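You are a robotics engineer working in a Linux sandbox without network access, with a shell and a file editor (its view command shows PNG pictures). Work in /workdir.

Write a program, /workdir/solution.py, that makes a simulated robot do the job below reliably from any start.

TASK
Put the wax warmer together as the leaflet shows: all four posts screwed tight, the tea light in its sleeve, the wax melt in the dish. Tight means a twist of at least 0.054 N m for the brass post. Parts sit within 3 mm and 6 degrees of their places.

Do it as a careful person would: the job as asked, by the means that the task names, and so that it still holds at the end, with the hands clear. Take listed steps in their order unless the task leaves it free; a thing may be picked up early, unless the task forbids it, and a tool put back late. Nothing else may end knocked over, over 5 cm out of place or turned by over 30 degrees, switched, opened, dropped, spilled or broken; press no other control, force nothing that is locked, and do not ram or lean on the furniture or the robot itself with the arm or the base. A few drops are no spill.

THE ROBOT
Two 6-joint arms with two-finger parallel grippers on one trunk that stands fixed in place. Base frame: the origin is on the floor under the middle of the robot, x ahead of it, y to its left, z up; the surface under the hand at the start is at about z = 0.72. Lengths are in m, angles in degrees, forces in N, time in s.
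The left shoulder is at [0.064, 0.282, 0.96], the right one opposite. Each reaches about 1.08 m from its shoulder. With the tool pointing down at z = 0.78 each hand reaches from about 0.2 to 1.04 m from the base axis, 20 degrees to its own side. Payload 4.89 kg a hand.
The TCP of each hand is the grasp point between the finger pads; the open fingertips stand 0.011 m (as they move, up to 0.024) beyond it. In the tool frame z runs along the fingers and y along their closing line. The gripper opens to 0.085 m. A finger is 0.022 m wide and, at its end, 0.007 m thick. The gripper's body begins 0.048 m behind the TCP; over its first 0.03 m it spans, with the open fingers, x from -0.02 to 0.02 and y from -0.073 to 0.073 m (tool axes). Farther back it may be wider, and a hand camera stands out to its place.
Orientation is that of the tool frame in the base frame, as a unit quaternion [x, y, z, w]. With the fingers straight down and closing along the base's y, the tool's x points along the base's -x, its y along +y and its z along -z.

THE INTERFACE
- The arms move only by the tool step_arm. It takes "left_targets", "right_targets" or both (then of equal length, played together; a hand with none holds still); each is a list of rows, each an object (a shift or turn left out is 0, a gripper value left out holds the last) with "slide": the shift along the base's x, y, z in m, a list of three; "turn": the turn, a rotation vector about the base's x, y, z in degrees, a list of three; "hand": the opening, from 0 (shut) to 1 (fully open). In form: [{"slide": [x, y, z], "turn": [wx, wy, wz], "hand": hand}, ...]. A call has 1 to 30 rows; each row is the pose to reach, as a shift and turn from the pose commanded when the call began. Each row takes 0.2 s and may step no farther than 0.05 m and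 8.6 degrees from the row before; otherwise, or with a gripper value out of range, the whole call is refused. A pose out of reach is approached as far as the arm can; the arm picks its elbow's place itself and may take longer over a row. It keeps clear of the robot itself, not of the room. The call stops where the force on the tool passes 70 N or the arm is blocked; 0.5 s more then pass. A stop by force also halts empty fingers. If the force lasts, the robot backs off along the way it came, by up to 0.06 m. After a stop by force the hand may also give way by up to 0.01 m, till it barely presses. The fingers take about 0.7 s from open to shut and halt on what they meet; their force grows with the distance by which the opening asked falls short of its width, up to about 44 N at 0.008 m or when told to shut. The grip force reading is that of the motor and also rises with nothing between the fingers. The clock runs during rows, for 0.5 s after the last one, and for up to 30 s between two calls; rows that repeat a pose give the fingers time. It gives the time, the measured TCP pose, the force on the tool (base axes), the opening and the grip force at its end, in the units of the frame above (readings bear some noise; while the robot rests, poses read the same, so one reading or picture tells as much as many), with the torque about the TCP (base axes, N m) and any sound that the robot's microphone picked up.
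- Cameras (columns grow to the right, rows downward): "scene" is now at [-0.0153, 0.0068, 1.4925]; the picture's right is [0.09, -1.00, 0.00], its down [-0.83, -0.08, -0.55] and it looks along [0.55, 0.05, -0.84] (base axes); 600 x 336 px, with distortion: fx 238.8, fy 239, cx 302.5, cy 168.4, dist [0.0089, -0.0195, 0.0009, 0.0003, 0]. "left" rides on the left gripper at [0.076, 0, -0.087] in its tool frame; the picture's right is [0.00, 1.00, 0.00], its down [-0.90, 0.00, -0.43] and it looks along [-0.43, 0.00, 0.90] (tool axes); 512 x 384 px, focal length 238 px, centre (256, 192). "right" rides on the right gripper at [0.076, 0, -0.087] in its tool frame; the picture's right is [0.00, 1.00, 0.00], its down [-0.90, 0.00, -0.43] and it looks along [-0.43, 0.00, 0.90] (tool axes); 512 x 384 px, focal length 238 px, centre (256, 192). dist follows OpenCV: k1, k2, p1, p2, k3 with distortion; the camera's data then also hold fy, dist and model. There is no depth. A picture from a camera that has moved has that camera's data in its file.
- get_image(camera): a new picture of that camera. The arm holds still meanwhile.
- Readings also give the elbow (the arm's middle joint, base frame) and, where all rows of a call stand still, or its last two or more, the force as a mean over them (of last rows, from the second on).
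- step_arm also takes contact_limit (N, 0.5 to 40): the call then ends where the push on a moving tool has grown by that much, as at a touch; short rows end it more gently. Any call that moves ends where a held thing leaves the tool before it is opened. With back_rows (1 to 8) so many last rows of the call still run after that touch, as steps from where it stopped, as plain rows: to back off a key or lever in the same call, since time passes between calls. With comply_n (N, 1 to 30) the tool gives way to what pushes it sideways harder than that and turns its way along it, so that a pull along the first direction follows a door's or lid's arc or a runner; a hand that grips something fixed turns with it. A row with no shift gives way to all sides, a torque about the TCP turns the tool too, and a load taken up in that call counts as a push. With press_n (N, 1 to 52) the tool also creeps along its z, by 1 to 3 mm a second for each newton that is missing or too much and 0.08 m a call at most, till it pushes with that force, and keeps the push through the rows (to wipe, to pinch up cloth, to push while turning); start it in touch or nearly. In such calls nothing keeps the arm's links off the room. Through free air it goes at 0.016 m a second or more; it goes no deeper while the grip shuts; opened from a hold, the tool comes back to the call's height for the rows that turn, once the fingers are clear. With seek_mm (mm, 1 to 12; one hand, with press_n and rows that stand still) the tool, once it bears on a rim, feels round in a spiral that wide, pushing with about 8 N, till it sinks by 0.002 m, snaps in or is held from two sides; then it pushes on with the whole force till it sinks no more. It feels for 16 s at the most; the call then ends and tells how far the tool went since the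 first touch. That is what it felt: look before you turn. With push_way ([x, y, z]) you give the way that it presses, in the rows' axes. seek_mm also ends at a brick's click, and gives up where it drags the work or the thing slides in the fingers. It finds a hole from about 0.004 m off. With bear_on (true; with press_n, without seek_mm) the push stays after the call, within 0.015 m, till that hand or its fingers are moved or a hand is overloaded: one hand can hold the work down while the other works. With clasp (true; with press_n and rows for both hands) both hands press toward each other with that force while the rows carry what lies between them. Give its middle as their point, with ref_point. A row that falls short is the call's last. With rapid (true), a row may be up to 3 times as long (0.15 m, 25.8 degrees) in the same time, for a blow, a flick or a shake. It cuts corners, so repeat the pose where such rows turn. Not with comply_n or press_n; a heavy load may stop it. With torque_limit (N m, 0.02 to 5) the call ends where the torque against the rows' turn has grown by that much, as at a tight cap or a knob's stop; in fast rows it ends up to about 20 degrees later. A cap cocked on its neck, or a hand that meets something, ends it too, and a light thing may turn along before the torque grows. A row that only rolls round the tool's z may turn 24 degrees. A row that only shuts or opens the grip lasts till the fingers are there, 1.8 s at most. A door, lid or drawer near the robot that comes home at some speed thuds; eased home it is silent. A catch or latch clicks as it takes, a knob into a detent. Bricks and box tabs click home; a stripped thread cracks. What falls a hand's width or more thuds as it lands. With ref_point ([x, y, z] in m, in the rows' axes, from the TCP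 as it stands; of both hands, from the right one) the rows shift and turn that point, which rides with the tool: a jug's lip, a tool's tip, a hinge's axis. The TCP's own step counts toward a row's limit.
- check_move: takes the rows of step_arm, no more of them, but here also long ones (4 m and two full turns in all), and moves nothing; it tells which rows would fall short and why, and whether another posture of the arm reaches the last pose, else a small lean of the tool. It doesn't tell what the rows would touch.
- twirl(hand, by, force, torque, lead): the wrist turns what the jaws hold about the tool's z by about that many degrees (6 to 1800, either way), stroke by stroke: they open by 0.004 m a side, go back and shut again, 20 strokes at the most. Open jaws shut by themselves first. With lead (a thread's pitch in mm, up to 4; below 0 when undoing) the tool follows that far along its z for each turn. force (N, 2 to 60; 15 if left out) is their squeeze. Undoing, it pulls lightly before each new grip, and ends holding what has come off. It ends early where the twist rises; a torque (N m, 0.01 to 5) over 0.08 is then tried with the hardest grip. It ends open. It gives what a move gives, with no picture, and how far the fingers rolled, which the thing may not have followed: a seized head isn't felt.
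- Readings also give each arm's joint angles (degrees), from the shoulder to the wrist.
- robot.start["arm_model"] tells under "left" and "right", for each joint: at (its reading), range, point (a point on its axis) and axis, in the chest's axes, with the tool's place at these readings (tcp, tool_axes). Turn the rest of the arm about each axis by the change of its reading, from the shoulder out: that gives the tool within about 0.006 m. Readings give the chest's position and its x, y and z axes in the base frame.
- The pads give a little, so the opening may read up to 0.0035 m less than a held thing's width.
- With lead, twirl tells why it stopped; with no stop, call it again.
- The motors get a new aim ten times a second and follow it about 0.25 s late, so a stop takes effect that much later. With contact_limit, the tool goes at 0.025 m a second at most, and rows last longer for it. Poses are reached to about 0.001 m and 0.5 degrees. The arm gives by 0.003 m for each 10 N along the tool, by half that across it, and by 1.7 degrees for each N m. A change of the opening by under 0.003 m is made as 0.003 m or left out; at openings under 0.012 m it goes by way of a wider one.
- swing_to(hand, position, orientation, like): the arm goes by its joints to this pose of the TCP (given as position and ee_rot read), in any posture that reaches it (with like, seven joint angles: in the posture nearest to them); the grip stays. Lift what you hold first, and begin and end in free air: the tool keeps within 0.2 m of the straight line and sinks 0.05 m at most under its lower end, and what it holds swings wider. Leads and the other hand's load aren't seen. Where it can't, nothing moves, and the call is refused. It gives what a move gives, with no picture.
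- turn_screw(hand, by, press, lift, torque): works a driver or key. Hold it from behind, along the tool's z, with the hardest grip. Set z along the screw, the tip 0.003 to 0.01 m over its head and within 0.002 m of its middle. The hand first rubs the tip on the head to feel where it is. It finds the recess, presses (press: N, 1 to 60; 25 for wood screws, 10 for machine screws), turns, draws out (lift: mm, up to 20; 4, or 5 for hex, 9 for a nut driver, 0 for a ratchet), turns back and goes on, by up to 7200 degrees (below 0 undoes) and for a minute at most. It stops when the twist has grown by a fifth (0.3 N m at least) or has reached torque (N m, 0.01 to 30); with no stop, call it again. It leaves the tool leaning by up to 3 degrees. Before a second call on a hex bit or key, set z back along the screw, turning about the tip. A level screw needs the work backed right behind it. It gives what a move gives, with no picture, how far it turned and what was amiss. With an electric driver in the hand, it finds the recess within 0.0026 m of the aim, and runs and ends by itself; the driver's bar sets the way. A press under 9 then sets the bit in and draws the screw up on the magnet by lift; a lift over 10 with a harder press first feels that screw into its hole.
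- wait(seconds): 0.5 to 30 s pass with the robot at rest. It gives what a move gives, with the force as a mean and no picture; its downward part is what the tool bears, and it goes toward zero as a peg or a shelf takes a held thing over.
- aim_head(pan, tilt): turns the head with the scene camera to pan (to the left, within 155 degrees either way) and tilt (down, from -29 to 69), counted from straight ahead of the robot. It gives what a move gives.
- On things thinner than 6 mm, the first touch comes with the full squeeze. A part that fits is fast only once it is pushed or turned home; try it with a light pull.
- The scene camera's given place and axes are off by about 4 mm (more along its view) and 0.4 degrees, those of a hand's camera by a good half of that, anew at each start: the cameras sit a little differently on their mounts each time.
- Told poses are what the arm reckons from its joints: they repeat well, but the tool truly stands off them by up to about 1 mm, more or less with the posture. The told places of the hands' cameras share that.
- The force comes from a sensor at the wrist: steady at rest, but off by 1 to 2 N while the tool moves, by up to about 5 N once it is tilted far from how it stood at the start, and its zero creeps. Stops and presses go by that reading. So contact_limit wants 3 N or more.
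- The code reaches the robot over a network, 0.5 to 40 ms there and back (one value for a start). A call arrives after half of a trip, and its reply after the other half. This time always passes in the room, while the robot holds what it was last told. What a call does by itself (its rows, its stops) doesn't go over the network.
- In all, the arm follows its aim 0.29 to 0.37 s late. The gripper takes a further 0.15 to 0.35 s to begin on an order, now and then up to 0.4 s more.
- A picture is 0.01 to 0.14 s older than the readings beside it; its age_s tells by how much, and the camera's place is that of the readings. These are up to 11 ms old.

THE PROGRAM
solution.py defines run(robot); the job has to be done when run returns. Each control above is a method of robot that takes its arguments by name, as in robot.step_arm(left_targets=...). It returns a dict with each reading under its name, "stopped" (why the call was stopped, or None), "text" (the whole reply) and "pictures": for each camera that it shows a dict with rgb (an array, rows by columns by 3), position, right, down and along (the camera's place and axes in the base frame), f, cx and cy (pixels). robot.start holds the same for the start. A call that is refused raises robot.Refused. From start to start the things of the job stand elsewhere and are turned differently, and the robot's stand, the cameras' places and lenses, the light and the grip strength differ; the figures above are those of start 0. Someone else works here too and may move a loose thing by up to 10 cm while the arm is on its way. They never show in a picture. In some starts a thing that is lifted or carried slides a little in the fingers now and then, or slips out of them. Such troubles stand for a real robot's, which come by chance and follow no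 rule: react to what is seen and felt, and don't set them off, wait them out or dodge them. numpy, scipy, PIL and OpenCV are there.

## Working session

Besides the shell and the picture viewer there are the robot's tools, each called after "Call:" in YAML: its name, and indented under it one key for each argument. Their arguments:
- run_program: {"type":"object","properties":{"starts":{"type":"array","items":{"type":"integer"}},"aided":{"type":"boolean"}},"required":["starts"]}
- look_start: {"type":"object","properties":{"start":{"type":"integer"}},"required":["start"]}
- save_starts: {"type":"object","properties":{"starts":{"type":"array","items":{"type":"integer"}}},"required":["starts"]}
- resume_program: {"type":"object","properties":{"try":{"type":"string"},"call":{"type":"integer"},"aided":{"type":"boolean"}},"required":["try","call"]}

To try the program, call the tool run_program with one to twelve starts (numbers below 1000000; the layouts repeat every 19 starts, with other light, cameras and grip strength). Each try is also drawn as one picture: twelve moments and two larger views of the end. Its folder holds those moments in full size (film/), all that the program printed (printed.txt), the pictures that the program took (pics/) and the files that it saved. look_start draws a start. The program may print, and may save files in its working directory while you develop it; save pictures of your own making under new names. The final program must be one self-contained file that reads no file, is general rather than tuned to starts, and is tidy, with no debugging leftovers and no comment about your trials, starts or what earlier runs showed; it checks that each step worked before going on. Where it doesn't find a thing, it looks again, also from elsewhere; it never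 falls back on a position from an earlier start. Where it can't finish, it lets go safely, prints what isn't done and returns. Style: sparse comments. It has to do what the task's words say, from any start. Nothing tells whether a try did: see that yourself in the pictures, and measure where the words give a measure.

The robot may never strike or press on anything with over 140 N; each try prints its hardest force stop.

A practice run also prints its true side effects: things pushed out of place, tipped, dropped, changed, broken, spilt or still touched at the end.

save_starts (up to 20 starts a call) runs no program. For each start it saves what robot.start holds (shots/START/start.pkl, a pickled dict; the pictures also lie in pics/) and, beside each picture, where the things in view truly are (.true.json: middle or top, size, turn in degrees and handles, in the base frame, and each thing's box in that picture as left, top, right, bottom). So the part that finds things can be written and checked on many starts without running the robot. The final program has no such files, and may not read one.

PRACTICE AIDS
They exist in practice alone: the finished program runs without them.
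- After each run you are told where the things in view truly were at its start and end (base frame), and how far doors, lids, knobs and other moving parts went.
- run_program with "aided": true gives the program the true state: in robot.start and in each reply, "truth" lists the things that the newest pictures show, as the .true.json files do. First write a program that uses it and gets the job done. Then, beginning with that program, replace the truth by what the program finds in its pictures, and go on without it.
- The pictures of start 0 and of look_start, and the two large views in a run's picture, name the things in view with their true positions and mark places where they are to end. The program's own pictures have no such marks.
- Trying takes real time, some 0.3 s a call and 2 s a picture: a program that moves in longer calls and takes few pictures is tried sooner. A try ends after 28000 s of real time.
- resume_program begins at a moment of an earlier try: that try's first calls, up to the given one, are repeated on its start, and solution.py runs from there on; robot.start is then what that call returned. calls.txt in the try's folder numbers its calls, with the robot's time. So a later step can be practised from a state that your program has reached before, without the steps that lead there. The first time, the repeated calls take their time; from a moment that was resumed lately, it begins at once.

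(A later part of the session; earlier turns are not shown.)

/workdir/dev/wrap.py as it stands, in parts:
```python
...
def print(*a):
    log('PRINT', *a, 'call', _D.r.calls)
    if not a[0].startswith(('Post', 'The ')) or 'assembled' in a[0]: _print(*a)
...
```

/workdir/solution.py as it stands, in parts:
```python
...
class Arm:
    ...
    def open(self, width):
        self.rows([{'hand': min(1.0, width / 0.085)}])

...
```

View /tmp/e.png

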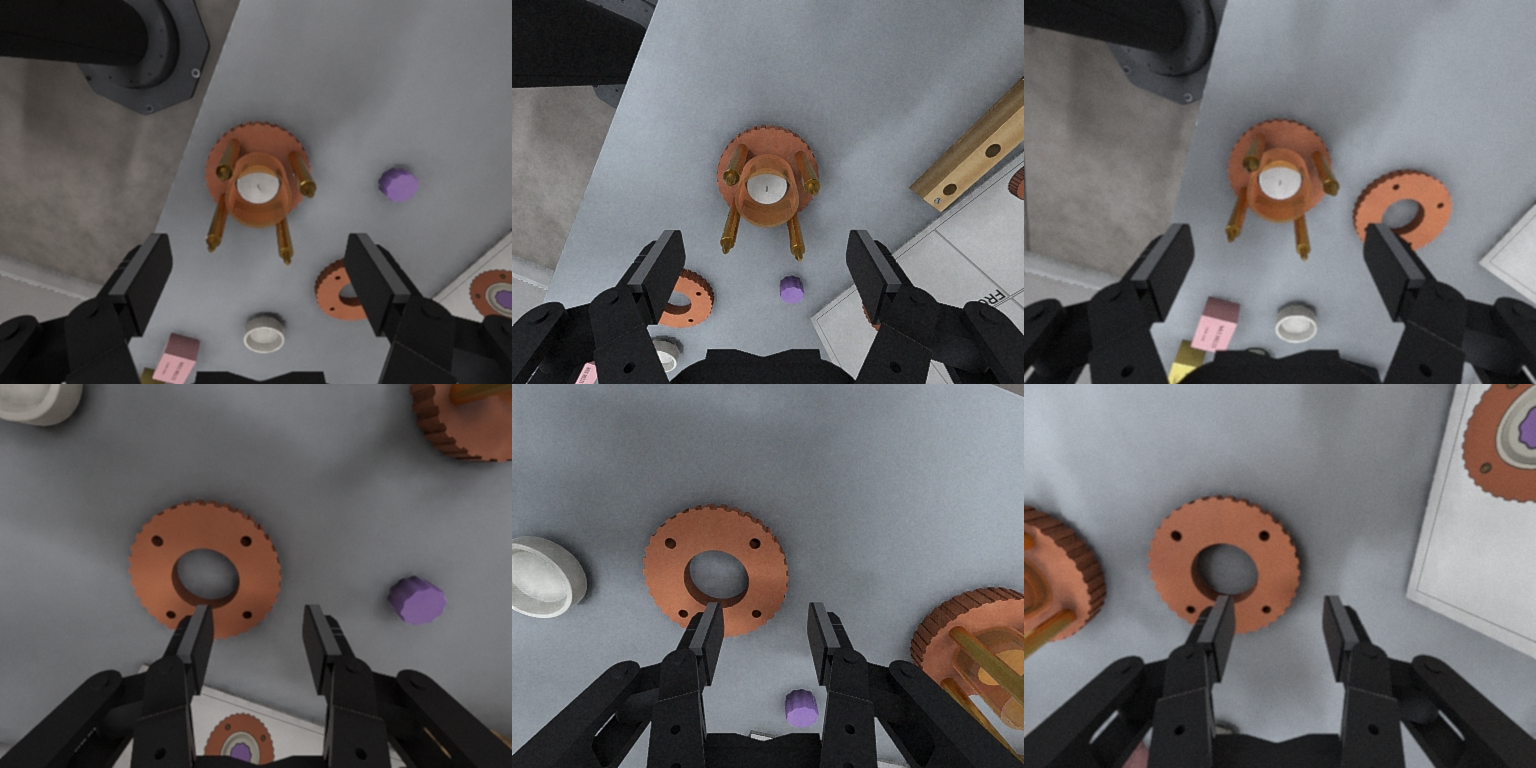

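Call:
run_program:
  starts: [269,270,271,272,273,274,275,276,277,278,279,280]

```text
start 269: the program ran to its end; ended at 900 s after 500 calls; force stops 0; side effects: none; picture: runs/054_start269/film.png
truly, at the start (base frame, m): warmer base middle [0.475, 0.048, 0.733], turned 87.0 degrees; tea light middle [0.588, 0.142, 0.728], turned 49.0 degrees; amber glass sleeve middle [0.749, 0.313, 0.743], turned -121.0 degrees; top ring middle [0.516, -0.155, 0.727], turned 19.0 degrees; melt dish middle [0.598, 0.039, 0.732], turned 49.0 degrees; wax melt middle [0.367, -0.155, 0.73], turned 6.0 degrees; brass post middle [0.64, 0.287, 0.769], turned -90.0 degrees; brass post middle [0.64, 0.239, 0.769], turned -90.0 degrees; brass post middle [0.64, 0.191, 0.769], turned -90.0 degrees; brass post middle [0.64, 0.143, 0.769], turned -90.0 degrees; wax warmer leaflet middle [0.797, 0.015, 0.848], turned -91.0 degrees; knobbed pot lid middle [0.53, 0.6, 1.286], turned -15.0 degrees; lid middle [0.58, 0.653, 0.929], turned -90.0 degrees; pigment jar middle [0.58, 0.653, 0.884], turned -90.0 degrees
truly, at the end (base frame, m): warmer base middle [0.474, 0.05, 0.733], turned 87.0 degrees; tea light middle [0.474, 0.05, 0.748], turned 44.0 degrees; amber glass sleeve middle [0.475, 0.05, 0.763], turned -144.0 degrees; top ring middle [0.475, 0.05, 0.82], turned -3.0 degrees; melt dish middle [0.475, 0.05, 0.831], turned 1.0 degrees; wax melt middle [0.474, 0.05, 0.843], turned -17.0 degrees; brass post middle [0.444, 0.023, 0.778], turned -94.0 degrees; brass post middle [0.448, 0.08, 0.778], turned -123.0 degrees; brass post middle [0.501, 0.02, 0.778], turned -74.0 degrees; brass post middle [0.504, 0.076, 0.778], turned -106.0 degrees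; wax warmer leaflet middle [0.797, 0.015, 0.848], turned -91.0 degrees
Post 1 is tight: it bore 0.092 N m.
Post 2 is tight: it bore 0.092 N m.
Post 3 is tight: it bore 0.092 N m.
Post 4 is tight: it bore 0.092 N m.
The tea light is in its place, 1.6 mm off.
The sleeve is in its place, 0.5 mm off.
The top ring is in its place, 0.8 mm off.
The dish is in its place, 0.3 mm off.
The wax melt is in its place, 0.4 mm off.
The wax warmer is assembled.

start 270: the program ran to its end; ended at 875 s after 483 calls; force stops 0; side effects: none; picture: runs/054_start270/film.png
truly, at the start (base frame, m): warmer base middle [0.431, -0.014, 0.733], turned -118.0 degrees; tea light middle [0.373, 0.099, 0.728], turned -35.0 degrees; amber glass sleeve middle [0.485, 0.11, 0.743], turned 72.0 degrees; top ring middle [0.485, -0.179, 0.727], turned 58.0 degrees; melt dish middle [0.334, -0.172, 0.732], turned -82.0 degrees; wax melt middle [0.599, -0.231, 0.73], turned -15.0 degrees; brass post middle [0.59, 0.287, 0.769], turned -90.0 degrees; brass post middle [0.59, 0.239, 0.769], turned -90.0 degrees; brass post middle [0.59, 0.191, 0.769], turned -90.0 degrees; brass post middle [0.59, 0.143, 0.769], turned -90.0 degrees; wax warmer leaflet middle [0.752, 0.03, 0.848], turned -89.0 degrees; address label middle [0.568, -0.465, 0.795], turned -90.0 degrees; label feeder middle [0.606, -0.465, 0.757], turned -90.0 degrees; wax melt box middle [0.375, -0.385, 0.736], turned -88.0 degrees; cedar candle tin middle [0.46, -0.46, 0.741], turned -90.0 degrees
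truly, at the end (base frame, m): warmer base middle [0.431, -0.012, 0.733], turned -119.0 degrees; tea light middle [0.431, -0.012, 0.748], turned -50.0 degrees; amber glass sleeve middle [0.431, -0.012, 0.763], turned 117.0 degrees; top ring middle [0.431, -0.012, 0.82], turned 61.0 degrees; melt dish middle [0.431, -0.012, 0.831], turned -41.0 degrees; wax melt middle [0.431, -0.012, 0.843], turned -49.0 degrees; brass post middle [0.392, -0.023, 0.778], turned -114.0 degrees; brass post middle [0.42, 0.026, 0.778], turned -139.0 degrees; brass post middle [0.442, -0.051, 0.778], turned -99.0 degrees; brass post middle [0.469, -0.001, 0.778], turned -103.0 degrees; wax warmer leaflet middle [0.752, 0.03, 0.848], turned -89.0 degrees; wax melt box middle [0.375, -0.385, 0.736], turned -88.0 degrees
Post 1 is tight: it bore 0.092 N m.
Post 2 is tight: it bore 0.092 N m.
Post 3 is tight: it bore 0.092 N m.
Post 4 is tight: it bore 0.092 N m.
The tea light is in its place, 1.1 mm off.
The sleeve is in its place, 0.7 mm off.
The top ring is in its place, 0.9 mm off.
The dish is in its place, 0.5 mm off.
The wax melt is in its place, 0.3 mm off.
The wax warmer is assembled.

start 271: the program ran to its end; ended at 925 s after 495 calls; force stops 0; side effects: none; picture: runs/054_start271/film.png
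truly, at the start (base frame, m): warmer base middle [0.449, 0.075, 0.733], turned 104.0 degrees; tea light middle [0.472, 0.299, 0.728], turned -153.0 degrees; amber glass sleeve middle [0.422, 0.198, 0.743], turned -75.0 degrees; top ring middle [0.528, -0.252, 0.727], turned 174.0 degrees; melt dish middle [0.521, -0.061, 0.732], turned 162.0 degrees; wax melt middle [0.4, -0.143, 0.73], turned -102.0 degrees; brass post middle [0.64, 0.287, 0.769], turned -90.0 degrees; brass post middle [0.64, 0.239, 0.769], turned -90.0 degrees; brass post middle [0.64, 0.191, 0.769], turned -90.0 degrees; brass post middle [0.64, 0.143, 0.769], turned -90.0 degrees; wax warmer leaflet middle [0.793, -0.006, 0.848], turned -92.0 degrees; address label middle [0.618, -0.465, 0.795], turned -90.0 degrees; label feeder middle [0.656, -0.465, 0.757], turned -90.0 degrees; wax melt box middle [0.425, -0.385, 0.736], turned -88.0 degrees; cedar candle tin middle [0.51, -0.46, 0.741], turned -90.0 degrees; lid middle [0.58, 0.653, 0.929], turned -90.0 degrees
truly, at the end (base frame, m): warmer base middle [0.449, 0.077, 0.733], turned 105.0 degrees; tea light middle [0.449, 0.076, 0.748], turned 171.0 degrees; amber glass sleeve middle [0.449, 0.077, 0.763], turned -16.0 degrees; top ring middle [0.45, 0.077, 0.82], turned -165.0 degrees; melt dish middle [0.45, 0.077, 0.831], turned -173.0 degrees; wax melt middle [0.45, 0.077, 0.843], turned -53.0 degrees; brass post middle [0.47, 0.111, 0.778], turned 115.0 degrees; brass post middle [0.429, 0.042, 0.778], turned -103.0 degrees; brass post middle [0.415, 0.097, 0.778], turned -115.0 degrees; brass post middle [0.484, 0.057, 0.778], turned -106.0 degrees; wax warmer leaflet middle [0.793, -0.006, 0.848], turned -92.0 degrees
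Post 1 is tight: it bore 0.078 N m.
Post 2 is tight: it bore 0.092 N m.
Post 3 is tight: it bore 0.092 N m.
Post 4 is tight: it bore 0.092 N m.
The tea light is in its place, 1.2 mm off.
The sleeve is in its place, 0.5 mm off.
The top ring is in its place, 0.9 mm off.
The dish is in its place, 0.3 mm off.
Trouble: the fingers did not close on the wax melt.
The wax melt is in its place, 0.3 mm off.
The wax warmer is assembled.

start 272: the program ran to its end; ended at 896 s after 488 calls; force stops 0; side effects: none; picture: runs/054_start272/film.png
truly, at the start (base frame, m): warmer base middle [0.588, 0.067, 0.733], turned -41.0 degrees; tea light middle [0.511, 0.344, 0.728], turned 36.0 degrees; amber glass sleeve middle [0.502, 0.203, 0.743], turned -41.0 degrees; top ring middle [0.555, -0.139, 0.727], turned -84.0 degrees; melt dish middle [0.432, -0.009, 0.732], turned 163.0 degrees; wax melt middle [0.428, -0.111, 0.73], turned -50.0 degrees; brass post middle [0.64, 0.337, 0.769], turned -90.0 degrees; brass post middle [0.64, 0.289, 0.769], turned -90.0 degrees; brass post middle [0.64, 0.241, 0.769], turned -90.0 degrees; brass post middle [0.64, 0.193, 0.769], turned -90.0 degrees; address label middle [0.618, -0.415, 0.795], turned -90.0 degrees; wax warmer leaflet middle [0.797, 0.08, 0.848], turned -89.0 degrees; label feeder middle [0.656, -0.415, 0.757], turned -90.0 degrees; wax melt box middle [0.425, -0.335, 0.736], turned -88.0 degrees; cedar candle tin middle [0.51, -0.41, 0.741], turned -90.0 degrees; fig candle tin middle [0.51, -0.5, 0.741], turned -90.0 degrees
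truly, at the end (base frame, m): warmer base middle [0.588, 0.066, 0.733], turned -43.0 degrees; tea light middle [0.588, 0.066, 0.748], turned 26.0 degrees; amber glass sleeve middle [0.589, 0.066, 0.763], turned -25.0 degrees; top ring middle [0.589, 0.066, 0.82], turned -44.0 degrees; melt dish middle [0.588, 0.066, 0.831], turned 178.0 degrees; wax melt middle [0.588, 0.065, 0.843], turned -24.0 degrees; brass post middle [0.549, 0.065, 0.778], turned -128.0 degrees; brass post middle [0.587, 0.106, 0.778], turned -146.0 degrees; brass post middle [0.59, 0.026, 0.778], turned -113.0 degrees; brass post middle [0.628, 0.067, 0.778], turned -108.0 degrees; wax warmer leaflet middle [0.797, 0.08, 0.848], turned -89.0 degrees
Post 1 is tight: it bore 0.092 N m.
Post 2 is tight: it bore 0.092 N m.
Post 3 is tight: it bore 0.078 N m.
Post 4 is tight: it bore 0.092 N m.
Trouble: the fingers did not close on the tea light.
The tea light is in its place, 1.5 mm off.
The sleeve is in its place, 0.5 mm off.
The top ring is in its place, 0.4 mm off.
The dish is in its place, 0.5 mm off.
The wax melt is in its place, 0.6 mm off.
The wax warmer is assembled.

start 273: the program ran to its end; ended at 838 s after 451 calls; force stops 0; side effects: none; picture: runs/054_start273/film.png
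truly, at the start (base frame, m): warmer base middle [0.563, 0.121, 0.733], turned -28.0 degrees; tea light middle [0.609, 0.265, 0.728], turned 42.0 degrees; amber glass sleeve middle [0.689, 0.177, 0.743], turned 117.0 degrees; top ring middle [0.703, -0.058, 0.727], turned -77.0 degrees; melt dish middle [0.585, -0.163, 0.732], turned -48.0 degrees; wax melt middle [0.682, -0.157, 0.73], turned 77.0 degrees; brass post middle [0.79, 0.287, 0.769], turned -90.0 degrees; brass post middle [0.79, 0.239, 0.769], turned -90.0 degrees; brass post middle [0.79, 0.191, 0.769], turned -90.0 degrees; brass post middle [0.79, 0.143, 0.769], turned -90.0 degrees; wax melt box middle [0.575, -0.385, 0.736], turned -88.0 degrees; wax warmer leaflet middle [0.936, -0.066, 0.848], turned -93.0 degrees; brown apron middle [0.48, 0.679, 0.74], its own corners [[0.461, 0.911, 0.435], [0.474, 0.445, 0.435], [0.499, 0.429, 0.494], [0.496, 0.936, 0.491]], 7% lying open; pigment jar middle [0.73, 0.653, 0.884], turned -90.0 degrees; knobbed pot lid middle [0.68, 0.6, 1.286], turned -15.0 degrees
truly, at the end (base frame, m): warmer base middle [0.562, 0.124, 0.733], turned -29.0 degrees; tea light middle [0.562, 0.124, 0.748], turned 14.0 degrees; amber glass sleeve middle [0.562, 0.124, 0.763], turned 100.0 degrees; top ring middle [0.562, 0.124, 0.82], turned -29.0 degrees; melt dish middle [0.562, 0.123, 0.831], turned 4.0 degrees; wax melt middle [0.562, 0.124, 0.843], turned 128.0 degrees; brass post middle [0.523, 0.113, 0.778], turned -103.0 degrees; brass post middle [0.55, 0.162, 0.778], turned -138.0 degrees; brass post middle [0.573, 0.085, 0.778], turned -98.0 degrees; brass post middle [0.6, 0.135, 0.778], turned -103.0 degrees
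Post 1 is tight: it bore 0.092 N m.
Post 2 is tight: it bore 0.092 N m.
Post 3 is tight: it bore 0.092 N m.
Post 4 is tight: it bore 0.092 N m.
The tea light is in its place, 1.5 mm off.
The sleeve is in its place, 0.5 mm off.
The top ring is in its place, 0.7 mm off.
The dish is in its place, 0.6 mm off.
The wax melt is in its place, 0.4 mm off.
The wax warmer is assembled.

start 274: the program ran to its end; ended at 835 s after 450 calls; force stops 0; side effects: none; picture: runs/054_start274/film.png
truly, at the start (base frame, m): warmer base middle [0.519, -0.181, 0.733], turned 149.0 degrees; tea light middle [0.5, 0.337, 0.728], turned -146.0 degrees; amber glass sleeve middle [0.677, -0.04, 0.743], turned -55.0 degrees; top ring middle [0.672, -0.185, 0.727], turned -91.0 degrees; melt dish middle [0.557, 0.067, 0.732], turned 94.0 degrees; wax melt middle [0.598, -0.072, 0.73], turned 91.0 degrees; brass post middle [0.69, 0.337, 0.769], turned -90.0 degrees; brass post middle [0.69, 0.289, 0.769], turned -90.0 degrees; brass post middle [0.69, 0.241, 0.769], turned -90.0 degrees; brass post middle [0.69, 0.193, 0.769], turned -90.0 degrees; address label middle [0.668, -0.415, 0.795], turned -90.0 degrees; wax melt box middle [0.475, -0.335, 0.736], turned -88.0 degrees; label feeder middle [0.706, -0.415, 0.757], turned -90.0 degrees; cedar candle tin middle [0.56, -0.41, 0.741], turned -90.0 degrees; wax warmer leaflet middle [0.846, 0.065, 0.848], turned -90.0 degrees; fig candle tin middle [0.56, -0.5, 0.741], turned -90.0 degrees
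truly, at the end (base frame, m): warmer base middle [0.52, -0.18, 0.733], turned 150.0 degrees; tea light middle [0.519, -0.181, 0.748], turned -141.0 degrees; amber glass sleeve middle [0.52, -0.18, 0.763], turned -14.0 degrees; top ring middle [0.52, -0.181, 0.82], turned -120.0 degrees; melt dish middle [0.52, -0.181, 0.831], turned 125.0 degrees; wax melt middle [0.52, -0.181, 0.843], turned 56.0 degrees; brass post middle [0.481, -0.191, 0.778], turned -109.0 degrees; brass post middle [0.51, -0.142, 0.778], turned -140.0 degrees; brass post middle [0.53, -0.219, 0.778], turned -100.0 degrees; brass post middle [0.559, -0.17, 0.778], turned -111.0 degrees; wax melt box middle [0.475, -0.335, 0.736], turned -88.0 degrees; cedar candle tin middle [0.56, -0.41, 0.741], turned -90.0 degrees; address label middle [0.668, -0.415, 0.795], turned -90.0 degrees; label feeder middle [0.706, -0.415, 0.757], turned -90.0 degrees; tea light box middle [0.46, -0.47, 0.738], turned -88.0 degrees; fig candle tin middle [0.56, -0.5, 0.741], turned -90.0 degrees
Post 1 is tight: it bore 0.092 N m.
Post 2 is tight: it bore 0.092 N m.
Post 3 is tight: it bore 0.092 N m.
Post 4 is tight: it bore 0.092 N m.
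The tea light is in its place, 1.3 mm off.
The sleeve is in its place, 0.3 mm off.
The top ring is in its place, 0.3 mm off.
The dish is in its place, 0.4 mm off.
The wax melt is in its place, 0.5 mm off.
The wax warmer is assembled.

start 275: the program ran to its end; ended at 1016 s after 548 calls; force stops 0; side effects: none; picture: runs/054_start275/film.png
truly, at the start (base frame, m): warmer base middle [0.578, -0.019, 0.733], turned 13.0 degrees; tea light middle [0.399, 0.306, 0.728], turned 31.0 degrees; amber glass sleeve middle [0.561, 0.165, 0.743], turned 163.0 degrees; top ring middle [0.589, -0.184, 0.727], turned 8.0 degrees; melt dish middle [0.392, -0.117, 0.732], turned 81.0 degrees; wax melt middle [0.451, -0.009, 0.73], turned -17.0 degrees; brass post middle [0.64, 0.287, 0.769], turned -90.0 degrees; brass post middle [0.64, 0.239, 0.769], turned -90.0 degrees; brass post middle [0.64, 0.191, 0.769], turned -90.0 degrees; brass post middle [0.64, 0.143, 0.769], turned -90.0 degrees; wax warmer leaflet middle [0.784, -0.003, 0.848], turned -86.0 degrees; wax melt box middle [0.425, -0.385, 0.736], turned -88.0 degrees; address label middle [0.618, -0.465, 0.795], turned -90.0 degrees; cedar candle tin middle [0.51, -0.46, 0.741], turned -90.0 degrees; label feeder middle [0.656, -0.465, 0.757], turned -90.0 degrees
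truly, at the end (base frame, m): warmer base middle [0.58, -0.024, 0.733], turned 11.0 degrees; tea light middle [0.58, -0.025, 0.748], turned -8.0 degrees; amber glass sleeve middle [0.581, -0.024, 0.763], turned 160.0 degrees; top ring middle [0.581, -0.024, 0.82], turned 11.0 degrees; melt dish middle [0.58, -0.023, 0.831], turned 67.0 degrees; wax melt middle [0.58, -0.023, 0.843], turned -41.0 degrees; brass post middle [0.547, -0.002, 0.778], turned -149.0 degrees; brass post middle [0.603, 0.009, 0.778], turned 171.0 degrees; brass post middle [0.558, -0.057, 0.778], turned 42.0 degrees; brass post middle [0.613, -0.047, 0.778], turned -114.0 degrees; wax warmer leaflet middle [0.784, -0.003, 0.848], turned -86.0 degrees
Post 1 is tight: it bore 0.092 N m.
Trouble: stopped in row 13 (right hand): the held thing left the tool; the commanded pose is now the measured one.
Trouble: stopped in row 8 (right hand): the held thing left the tool; the commanded pose is now the measured one.
Post 2 is tight: it bore 0.092 N m.
Post 3 is tight: it bore 0.092 N m.
Post 4 is tight: it bore 0.092 N m.
The tea light is in its place, 1.6 mm off.
The sleeve is in its place, 1.0 mm off.
The top ring is in its place, 1.0 mm off.
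The dish is in its place, 0.6 mm off.
The wax melt is in its place, 0.4 mm off.
The wax warmer is assembled.

start 276: the program ran to its end; ended at 874 s after 466 calls; force stops 0; side effects: none; picture: runs/054_start276/film.png
truly, at the start (base frame, m): warmer base middle [0.555, -0.08, 0.733], turned 156.0 degrees; tea light middle [0.515, 0.132, 0.728], turned 171.0 degrees; amber glass sleeve middle [0.508, 0.245, 0.743], turned 70.0 degrees; top ring middle [0.713, -0.084, 0.727], turned -3.0 degrees; melt dish middle [0.652, 0.06, 0.732], turned -76.0 degrees; wax melt middle [0.662, -0.253, 0.73], turned 26.0 degrees; brass post middle [0.74, 0.287, 0.769], turned -90.0 degrees; brass post middle [0.74, 0.239, 0.769], turned -90.0 degrees; brass post middle [0.74, 0.191, 0.769], turned -90.0 degrees; brass post middle [0.74, 0.143, 0.769], turned -90.0 degrees; wax warmer leaflet middle [0.896, 0.015, 0.848], turned -90.0 degrees; wax melt box middle [0.525, -0.385, 0.736], turned -88.0 degrees; address label middle [0.718, -0.465, 0.795], turned -90.0 degrees; knobbed pot lid middle [0.63, 0.6, 1.286], turned -15.0 degrees; cedar candle tin middle [0.61, -0.46, 0.741], turned -90.0 degrees; label feeder middle [0.756, -0.465, 0.757], turned -90.0 degrees
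truly, at the end (base frame, m): warmer base middle [0.556, -0.077, 0.733], turned 152.0 degrees; tea light middle [0.555, -0.077, 0.748], turned -178.0 degrees; amber glass sleeve middle [0.555, -0.077, 0.763], turned 101.0 degrees; top ring middle [0.555, -0.077, 0.82], turned -28.0 degrees; melt dish middle [0.556, -0.077, 0.831], turned -113.0 degrees; wax melt middle [0.555, -0.077, 0.843], turned -7.0 degrees; brass post middle [0.517, -0.088, 0.778], turned -103.0 degrees; brass post middle [0.544, -0.038, 0.778], turned -138.0 degrees; brass post middle [0.567, -0.115, 0.778], turned -98.0 degrees; brass post middle [0.594, -0.065, 0.778], turned -109.0 degrees; wax warmer leaflet middle [0.896, 0.015, 0.848], turned -90.0 degrees; wax melt box middle [0.525, -0.385, 0.736], turned -88.0 degrees
Post 1 is tight: it bore 0.092 N m.
Post 2 is tight: it bore 0.092 N m.
Post 3 is tight: it bore 0.092 N m.
Post 4 is tight: it bore 0.092 N m.
The tea light is in its place, 1.6 mm off.
The sleeve is in its place, 0.4 mm off.
The top ring is in its place, 0.5 mm off.
The dish is in its place, 0.3 mm off.
The wax melt is in its place, 0.4 mm off.
The wax warmer is assembled.

start 277: the program ran to its end; ended at 961 s after 502 calls; force stops 0; side effects: none; picture: runs/054_start277/film.png
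truly, at the start (base frame, m): warmer base middle [0.546, 0.136, 0.733], turned -110.0 degrees; tea light middle [0.713, 0.393, 0.728], turned -89.0 degrees; amber glass sleeve middle [0.514, 0.345, 0.743], turned -94.0 degrees; top ring middle [0.568, -0.02, 0.727], turned -86.0 degrees; melt dish middle [0.428, -0.146, 0.732], turned -114.0 degrees; wax melt middle [0.412, -0.06, 0.73], turned 147.0 degrees; brass post middle [0.64, 0.387, 0.769], turned -90.0 degrees; brass post middle [0.64, 0.339, 0.769], turned -90.0 degrees; brass post middle [0.64, 0.291, 0.769], turned -90.0 degrees; brass post middle [0.64, 0.243, 0.769], turned -90.0 degrees; wax warmer leaflet middle [0.792, 0.144, 0.848], turned -88.0 degrees; lid middle [0.58, 0.753, 0.929], turned -90.0 degrees; pigment jar middle [0.58, 0.753, 0.884], turned -90.0 degrees; wax melt box middle [0.425, -0.285, 0.736], turned -88.0 degrees; address label middle [0.618, -0.365, 0.795], turned -90.0 degrees; cedar candle tin middle [0.51, -0.36, 0.741], turned -90.0 degrees
truly, at the end (base frame, m): warmer base middle [0.546, 0.138, 0.733], turned -109.0 degrees; tea light middle [0.546, 0.138, 0.748], turned -101.0 degrees; amber glass sleeve middle [0.547, 0.139, 0.763], turned -53.0 degrees; top ring middle [0.547, 0.139, 0.82], turned -109.0 degrees; melt dish middle [0.547, 0.139, 0.831], turned -93.0 degrees; wax melt middle [0.548, 0.139, 0.843], turned -172.0 degrees; brass post middle [0.51, 0.121, 0.778], turned -104.0 degrees; brass post middle [0.529, 0.174, 0.778], turned -123.0 degrees; brass post middle [0.582, 0.156, 0.778], turned -104.0 degrees; wax warmer leaflet middle [0.794, 0.137, 0.848], turned -88.0 degrees
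Post 1 is tight: it bore 0.092 N m.
Post 2 is tight: it bore 0.092 N m.
Post 3 is tight: it bore 0.092 N m.
Post 4 is tight: it bore 0.092 N m.
Trouble: the fingers met something on their way round the tea light.
The tea light is in its place, 1.2 mm off.
The sleeve is in its place, 0.8 mm off.
The top ring is in its place, 0.6 mm off.
The dish is in its place, 0.6 mm off.
The wax melt is in its place, 1.0 mm off.
The wax warmer is assembled.

start 278: the program ran to its end; ended at 845 s after 461 calls; force stops 0; side effects: none; picture: runs/054_start278/film.png
truly, at the start (base frame, m): warmer base middle [0.541, 0.186, 0.733], turned 104.0 degrees; tea light middle [0.605, -0.002, 0.728], turned 127.0 degrees; amber glass sleeve middle [0.433, 0.305, 0.743], turned 11.0 degrees; top ring middle [0.556, -0.169, 0.727], turned -117.0 degrees; melt dish middle [0.474, -0.006, 0.732], turned 32.0 degrees; wax melt middle [0.372, -0.095, 0.73], turned 7.0 degrees; brass post middle [0.64, 0.387, 0.769], turned -90.0 degrees; brass post middle [0.64, 0.339, 0.769], turned -90.0 degrees; brass post middle [0.64, 0.291, 0.769], turned -90.0 degrees; brass post middle [0.64, 0.243, 0.769], turned -90.0 degrees; wax warmer leaflet middle [0.787, 0.053, 0.848], turned -94.0 degrees; lid middle [0.58, 0.753, 0.929], turned -90.0 degrees; wax melt box middle [0.425, -0.285, 0.736], turned -88.0 degrees; knobbed pot lid middle [0.53, 0.7, 1.286], turned -15.0 degrees; pigment jar middle [0.58, 0.753, 0.884], turned -90.0 degrees
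truly, at the end (base frame, m): warmer base middle [0.542, 0.186, 0.733], turned 102.0 degrees; tea light middle [0.542, 0.186, 0.748], turned 114.0 degrees; amber glass sleeve middle [0.542, 0.185, 0.763], turned -7.0 degrees; top ring middle [0.543, 0.186, 0.82], turned -78.0 degrees; melt dish middle [0.543, 0.186, 0.831], turned 13.0 degrees; wax melt middle [0.542, 0.186, 0.843], turned -6.0 degrees; brass post middle [0.564, 0.22, 0.778], turned -124.0 degrees; brass post middle [0.52, 0.153, 0.778], turned -108.0 degrees; brass post middle [0.509, 0.208, 0.778], turned -138.0 degrees; brass post middle [0.576, 0.164, 0.778], turned -113.0 degrees; wax warmer leaflet middle [0.787, 0.053, 0.848], turned -94.0 degrees
Post 1 is tight: it bore 0.092 N m.
Post 2 is tight: it bore 0.092 N m.
Post 3 is tight: it bore 0.092 N m.
Post 4 is tight: it bore 0.092 N m.
The tea light is in its place, 0.9 mm off.
The sleeve is in its place, 1.0 mm off.
The top ring is in its place, 0.7 mm off.
The dish is in its place, 0.7 mm off.
The wax melt is in its place, 0.2 mm off.
The wax warmer is assembled.

start 279: the program ran to its end; ended at 912 s after 486 calls; force stops 0; side effects: none; picture: runs/054_start279/film.png
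truly, at the start (base frame, m): warmer base middle [0.542, 0.106, 0.733], turned 93.0 degrees; tea light middle [0.475, -0.044, 0.728], turned -161.0 degrees; amber glass sleeve middle [0.57, 0.271, 0.743], turned -172.0 degrees; top ring middle [0.647, -0.04, 0.727], turned -91.0 degrees; melt dish middle [0.449, -0.194, 0.732], turned 89.0 degrees; wax melt middle [0.576, -0.18, 0.73], turned -81.0 degrees; brass post middle [0.69, 0.337, 0.769], turned -90.0 degrees; brass post middle [0.69, 0.289, 0.769], turned -90.0 degrees; brass post middle [0.69, 0.241, 0.769], turned -90.0 degrees; brass post middle [0.69, 0.193, 0.769], turned -90.0 degrees; wax warmer leaflet middle [0.844, 0.045, 0.848], turned -88.0 degrees; wax melt box middle [0.475, -0.335, 0.736], turned -88.0 degrees; lid middle [0.63, 0.703, 0.929], turned -90.0 degrees; pigment jar middle [0.63, 0.703, 0.884], turned -90.0 degrees; address label middle [0.668, -0.415, 0.795], turned -90.0 degrees
truly, at the end (base frame, m): warmer base middle [0.543, 0.106, 0.733], turned 93.0 degrees; tea light middle [0.543, 0.106, 0.748], turned 177.0 degrees; amber glass sleeve middle [0.543, 0.106, 0.763], turned 161.0 degrees; top ring middle [0.544, 0.106, 0.82], turned -87.0 degrees; melt dish middle [0.543, 0.106, 0.831], turned 82.0 degrees; wax melt middle [0.544, 0.106, 0.843], turned -35.0 degrees; brass post middle [0.57, 0.136, 0.778], turned 113.0 degrees; brass post middle [0.516, 0.076, 0.778], turned -107.0 degrees; brass post middle [0.514, 0.133, 0.778], turned -137.0 degrees; brass post middle [0.573, 0.079, 0.778], turned -112.0 degrees; wax warmer leaflet middle [0.844, 0.045, 0.848], turned -88.0 degrees
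Post 1 is tight: it bore 0.092 N m.
Post 2 is tight: it bore 0.092 N m.
Post 3 is tight: it bore 0.092 N m.
Post 4 is tight: it bore 0.092 N m.
The tea light is in its place, 1.4 mm off.
The sleeve is in its place, 0.4 mm off.
The top ring is in its place, 0.5 mm off.
The dish is in its place, 0.5 mm off.
Trouble: the fingers did not close on the wax melt.
The wax melt is in its place, 0.6 mm off.
The wax warmer is assembled.

start 280: the program ran to its end; ended at 893 s after 488 calls; force stops 0; side effects: none; picture: runs/054_start280/film.png
truly, at the start (base frame, m): warmer base middle [0.398, 0.077, 0.733], turned -70.0 degrees; tea light middle [0.676, 0.255, 0.728], turned -127.0 degrees; amber glass sleeve middle [0.48, 0.231, 0.743], turned 174.0 degrees; top ring middle [0.441, -0.257, 0.727], turned -162.0 degrees; melt dish middle [0.541, -0.14, 0.732], turned 170.0 degrees; wax melt middle [0.411, -0.148, 0.73], turned -49.0 degrees; brass post middle [0.59, 0.287, 0.769], turned -90.0 degrees; brass post middle [0.59, 0.239, 0.769], turned -90.0 degrees; brass post middle [0.59, 0.191, 0.769], turned -90.0 degrees; brass post middle [0.59, 0.143, 0.769], turned -90.0 degrees; wax warmer leaflet middle [0.731, -0.021, 0.848], turned -95.0 degrees
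truly, at the end (base frame, m): warmer base middle [0.399, 0.075, 0.733], turned -67.0 degrees; tea light middle [0.398, 0.075, 0.748], turned -174.0 degrees; amber glass sleeve middle [0.399, 0.075, 0.763], turned 169.0 degrees; top ring middle [0.399, 0.075, 0.82], turned -157.0 degrees; melt dish middle [0.399, 0.076, 0.831], turned 179.0 degrees; wax melt middle [0.398, 0.075, 0.843], turned -44.0 degrees; brass post middle [0.362, 0.09, 0.778], turned -141.0 degrees; brass post middle [0.414, 0.112, 0.778], turned -171.0 degrees; brass post middle [0.384, 0.038, 0.778], turned -137.0 degrees; brass post middle [0.436, 0.06, 0.778], turned -102.0 degrees; wax warmer leaflet middle [0.731, -0.021, 0.848], turned -95.0 degrees
Post 1 is tight: it bore 0.092 N m.
Post 2 is tight: it bore 0.092 N m.
Post 3 is tight: it bore 0.065 N m.
Post 4 is tight: it bore 0.092 N m.
The tea light is in its place, 1.4 mm off.
The sleeve is in its place, 0.6 mm off.
The top ring is in its place, 0.3 mm off.
The dish is in its place, 0.6 mm off.
The wax melt is in its place, 0.4 mm off.
The wax warmer is assembled.
```

```bash
cd /workdir && for d in runs/05[0134]_start*; do cmp -s $d/solution.py solution.py || echo "DIFFERENT $d"; grep -H Trouble $d/printed.txt | sed 's#runs/##; s#/printed.txt##' | cut -c1-110; done; echo; ls -d runs/05[0134]_start* | wc -l; grep -l "is assembled" runs/05[0134]_start*/printed.txt | wc -l; cat runs/05[0134]_start*/printed.txt | grep -o "bore [0-9.]*" | sort | uniq -c
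python3 - <<'EOF'
from PIL import Image
import glob
for s in (271,272,277,279):
    fs=sorted(glob.glob(f'runs/054_start{s}/pics/*_right.png'))
    print(s,len(fs),[f.split('/')[-1][:3] for f in fs])
EOF
```

```text
050_start240:Trouble: the post met something over its seat.
050_start240:Trouble: stopped in row 6 (right hand): the held thing left the tool; the commanded pose is now t
051_start247:Trouble: stopped in row 15 (right hand): the held thing left the tool; the commanded pose is now 
051_start251:Trouble: the post met something over its seat.
051_start252:Trouble: stopped in row 5 (right hand): the held thing left the tool; the commanded pose is now t
051_start253:Trouble: the fingers did not close on the post.
051_start253:Trouble: the fingers did not close on the post.
051_start256:Trouble: the top ring has left the fingers.
053_start260:Trouble: stopped in row 6 (right hand): the held thing left the tool; the commanded pose is now t
053_start261:Trouble: the post has left the fingers.
053_start261:Trouble: the dish has left the fingers.
053_start264:Trouble: the post met something over its seat.
053_start266:Trouble: the post met something over its seat.
053_start268:Trouble: the post has left the fingers.
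053_start268:Trouble: the dish has left the fingers.
054_start271:Trouble: the fingers did not close on the wax melt.
054_start272:Trouble: the fingers did not close on the tea light.
054_start275:Trouble: stopped in row 13 (right hand): the held thing left the tool; the commanded pose is now 
054_start275:Trouble: stopped in row 8 (right hand): the held thing left the tool; the commanded pose is now t
054_start277:Trouble: the fingers met something on their way round the tea light.
054_start279:Trouble: the fingers did not close on the wax melt.

43
43
      2 bore 0.065
      4 bore 0.078
    166 bore 0.092
271 62 ['000', '003', '007', '010', '013', '016', '019', '022', '034', '047', '099', '114', '129', '175', '189', '206', '250', '262', '278', '318', '321', '334', '346', '349', '351', '354', '356', '359', '372', '387', '390', '392', '395', '397', '400', '411', '426', '429', '431', '433', '435', '438', '452', '465', '469', '471', '473', '475', '478', '492', '494', '497', '499', '502', '504', '506', '510', '524', '538', '541', '543', '545']
272 62 ['000', '003', '007', '010', '013', '016', '019', '022', '038', '056', '103', '114', '130', '175', '182', '199', '246', '260', '276', '318', '321', '336', '338', '341', '343', '345', '347', '349', '353', '367', '382', '384', '386', '388', '390', '393', '407', '422', '424', '426', '428', '430', '433', '447', '461', '463', '466', '468', '470', '473', '486', '495', '497', '499', '501', '503', '506', '517', '532', '534', '536', '538']
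277 64 ['000', '003', '007', '010', '013', '016', '019', '022', '035', '053', '103', '118', '132', '178', '189', '205', '247', '261', '275', '316', '321', '332', '334', '336', '338', '344', '362', '365', '368', '370', '374', '384', '396', '398', '400', '402', '404', '407', '419', '434', '436', '438', '440', '442', '445', '459', '473', '475', '477', '479', '481', '485', '498', '509', '512', '514', '516', '518', '521', '532', '547', '549', '551', '553']
279 62 ['000', '003', '007', '010', '013', '016', '019', '022', '035', '055', '105', '116', '127', '172', '186', '202', '243', '254', '270', '312', '316', '328', '343', '345', '347', '349', '351', '355', '368', '383', '385', '387', '389', '391', '394', '408', '421', '423', '425', '427', '429', '432', '446', '460', '462', '464', '467', '469', '472', '486', '488', '490', '492', '496', '498', '500', '504', '517', '530', '532', '534', '536']
```

```bash
cd /workdir && python3 - <<'EOF'
from PIL import Image
sel=[(271,'492'),(271,'494'),(272,'336'),(272,'338'),(279,'486'),(279,'488'),(277,'344'),(277,'442')]
im=Image.new('RGB',(4*384,2*288))
for i,(s,n) in enumerate(sel):
    im.paste(Image.open(f'runs/054_start{s}/pics/{n}_right.png').convert('RGB').resize((384,288)),((i//2)*384,(i%2)*288))
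im.save('/tmp/e.png')
EOF
cmp solution.py dev/final_v2.py && python3 -m py_compile solution.py && rm -rf __pycache__
```

```text
(no output)
```

View /tmp/e.png

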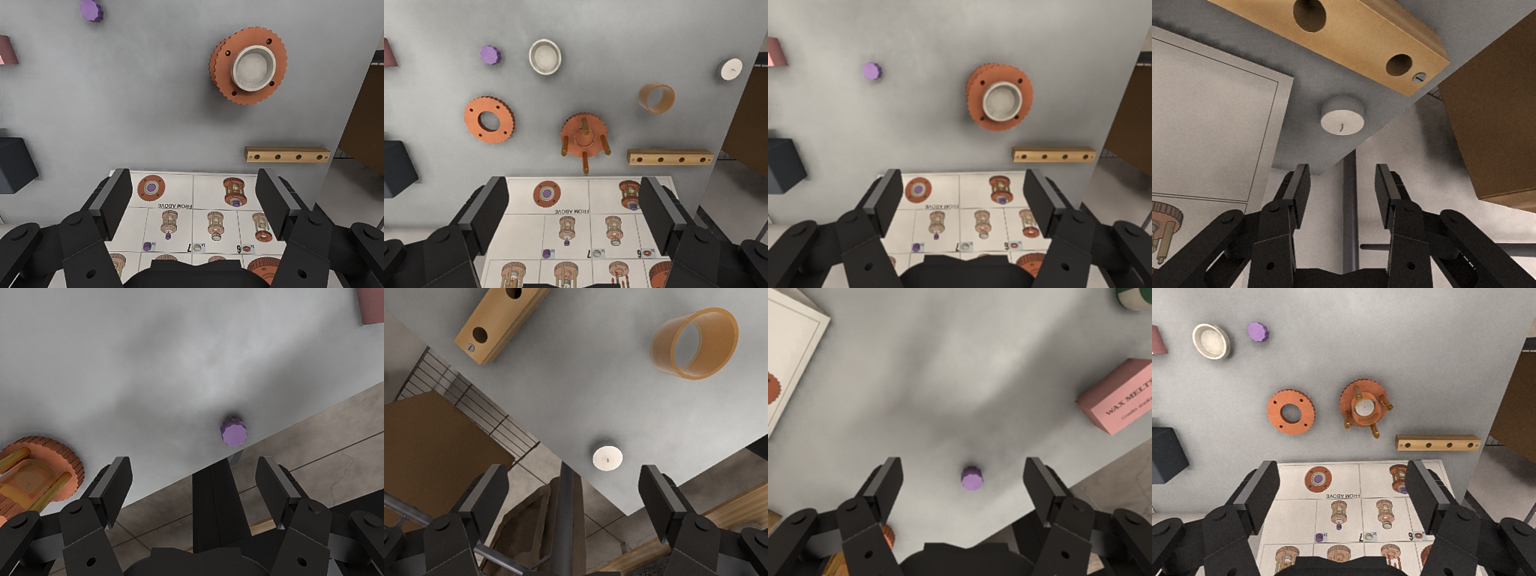

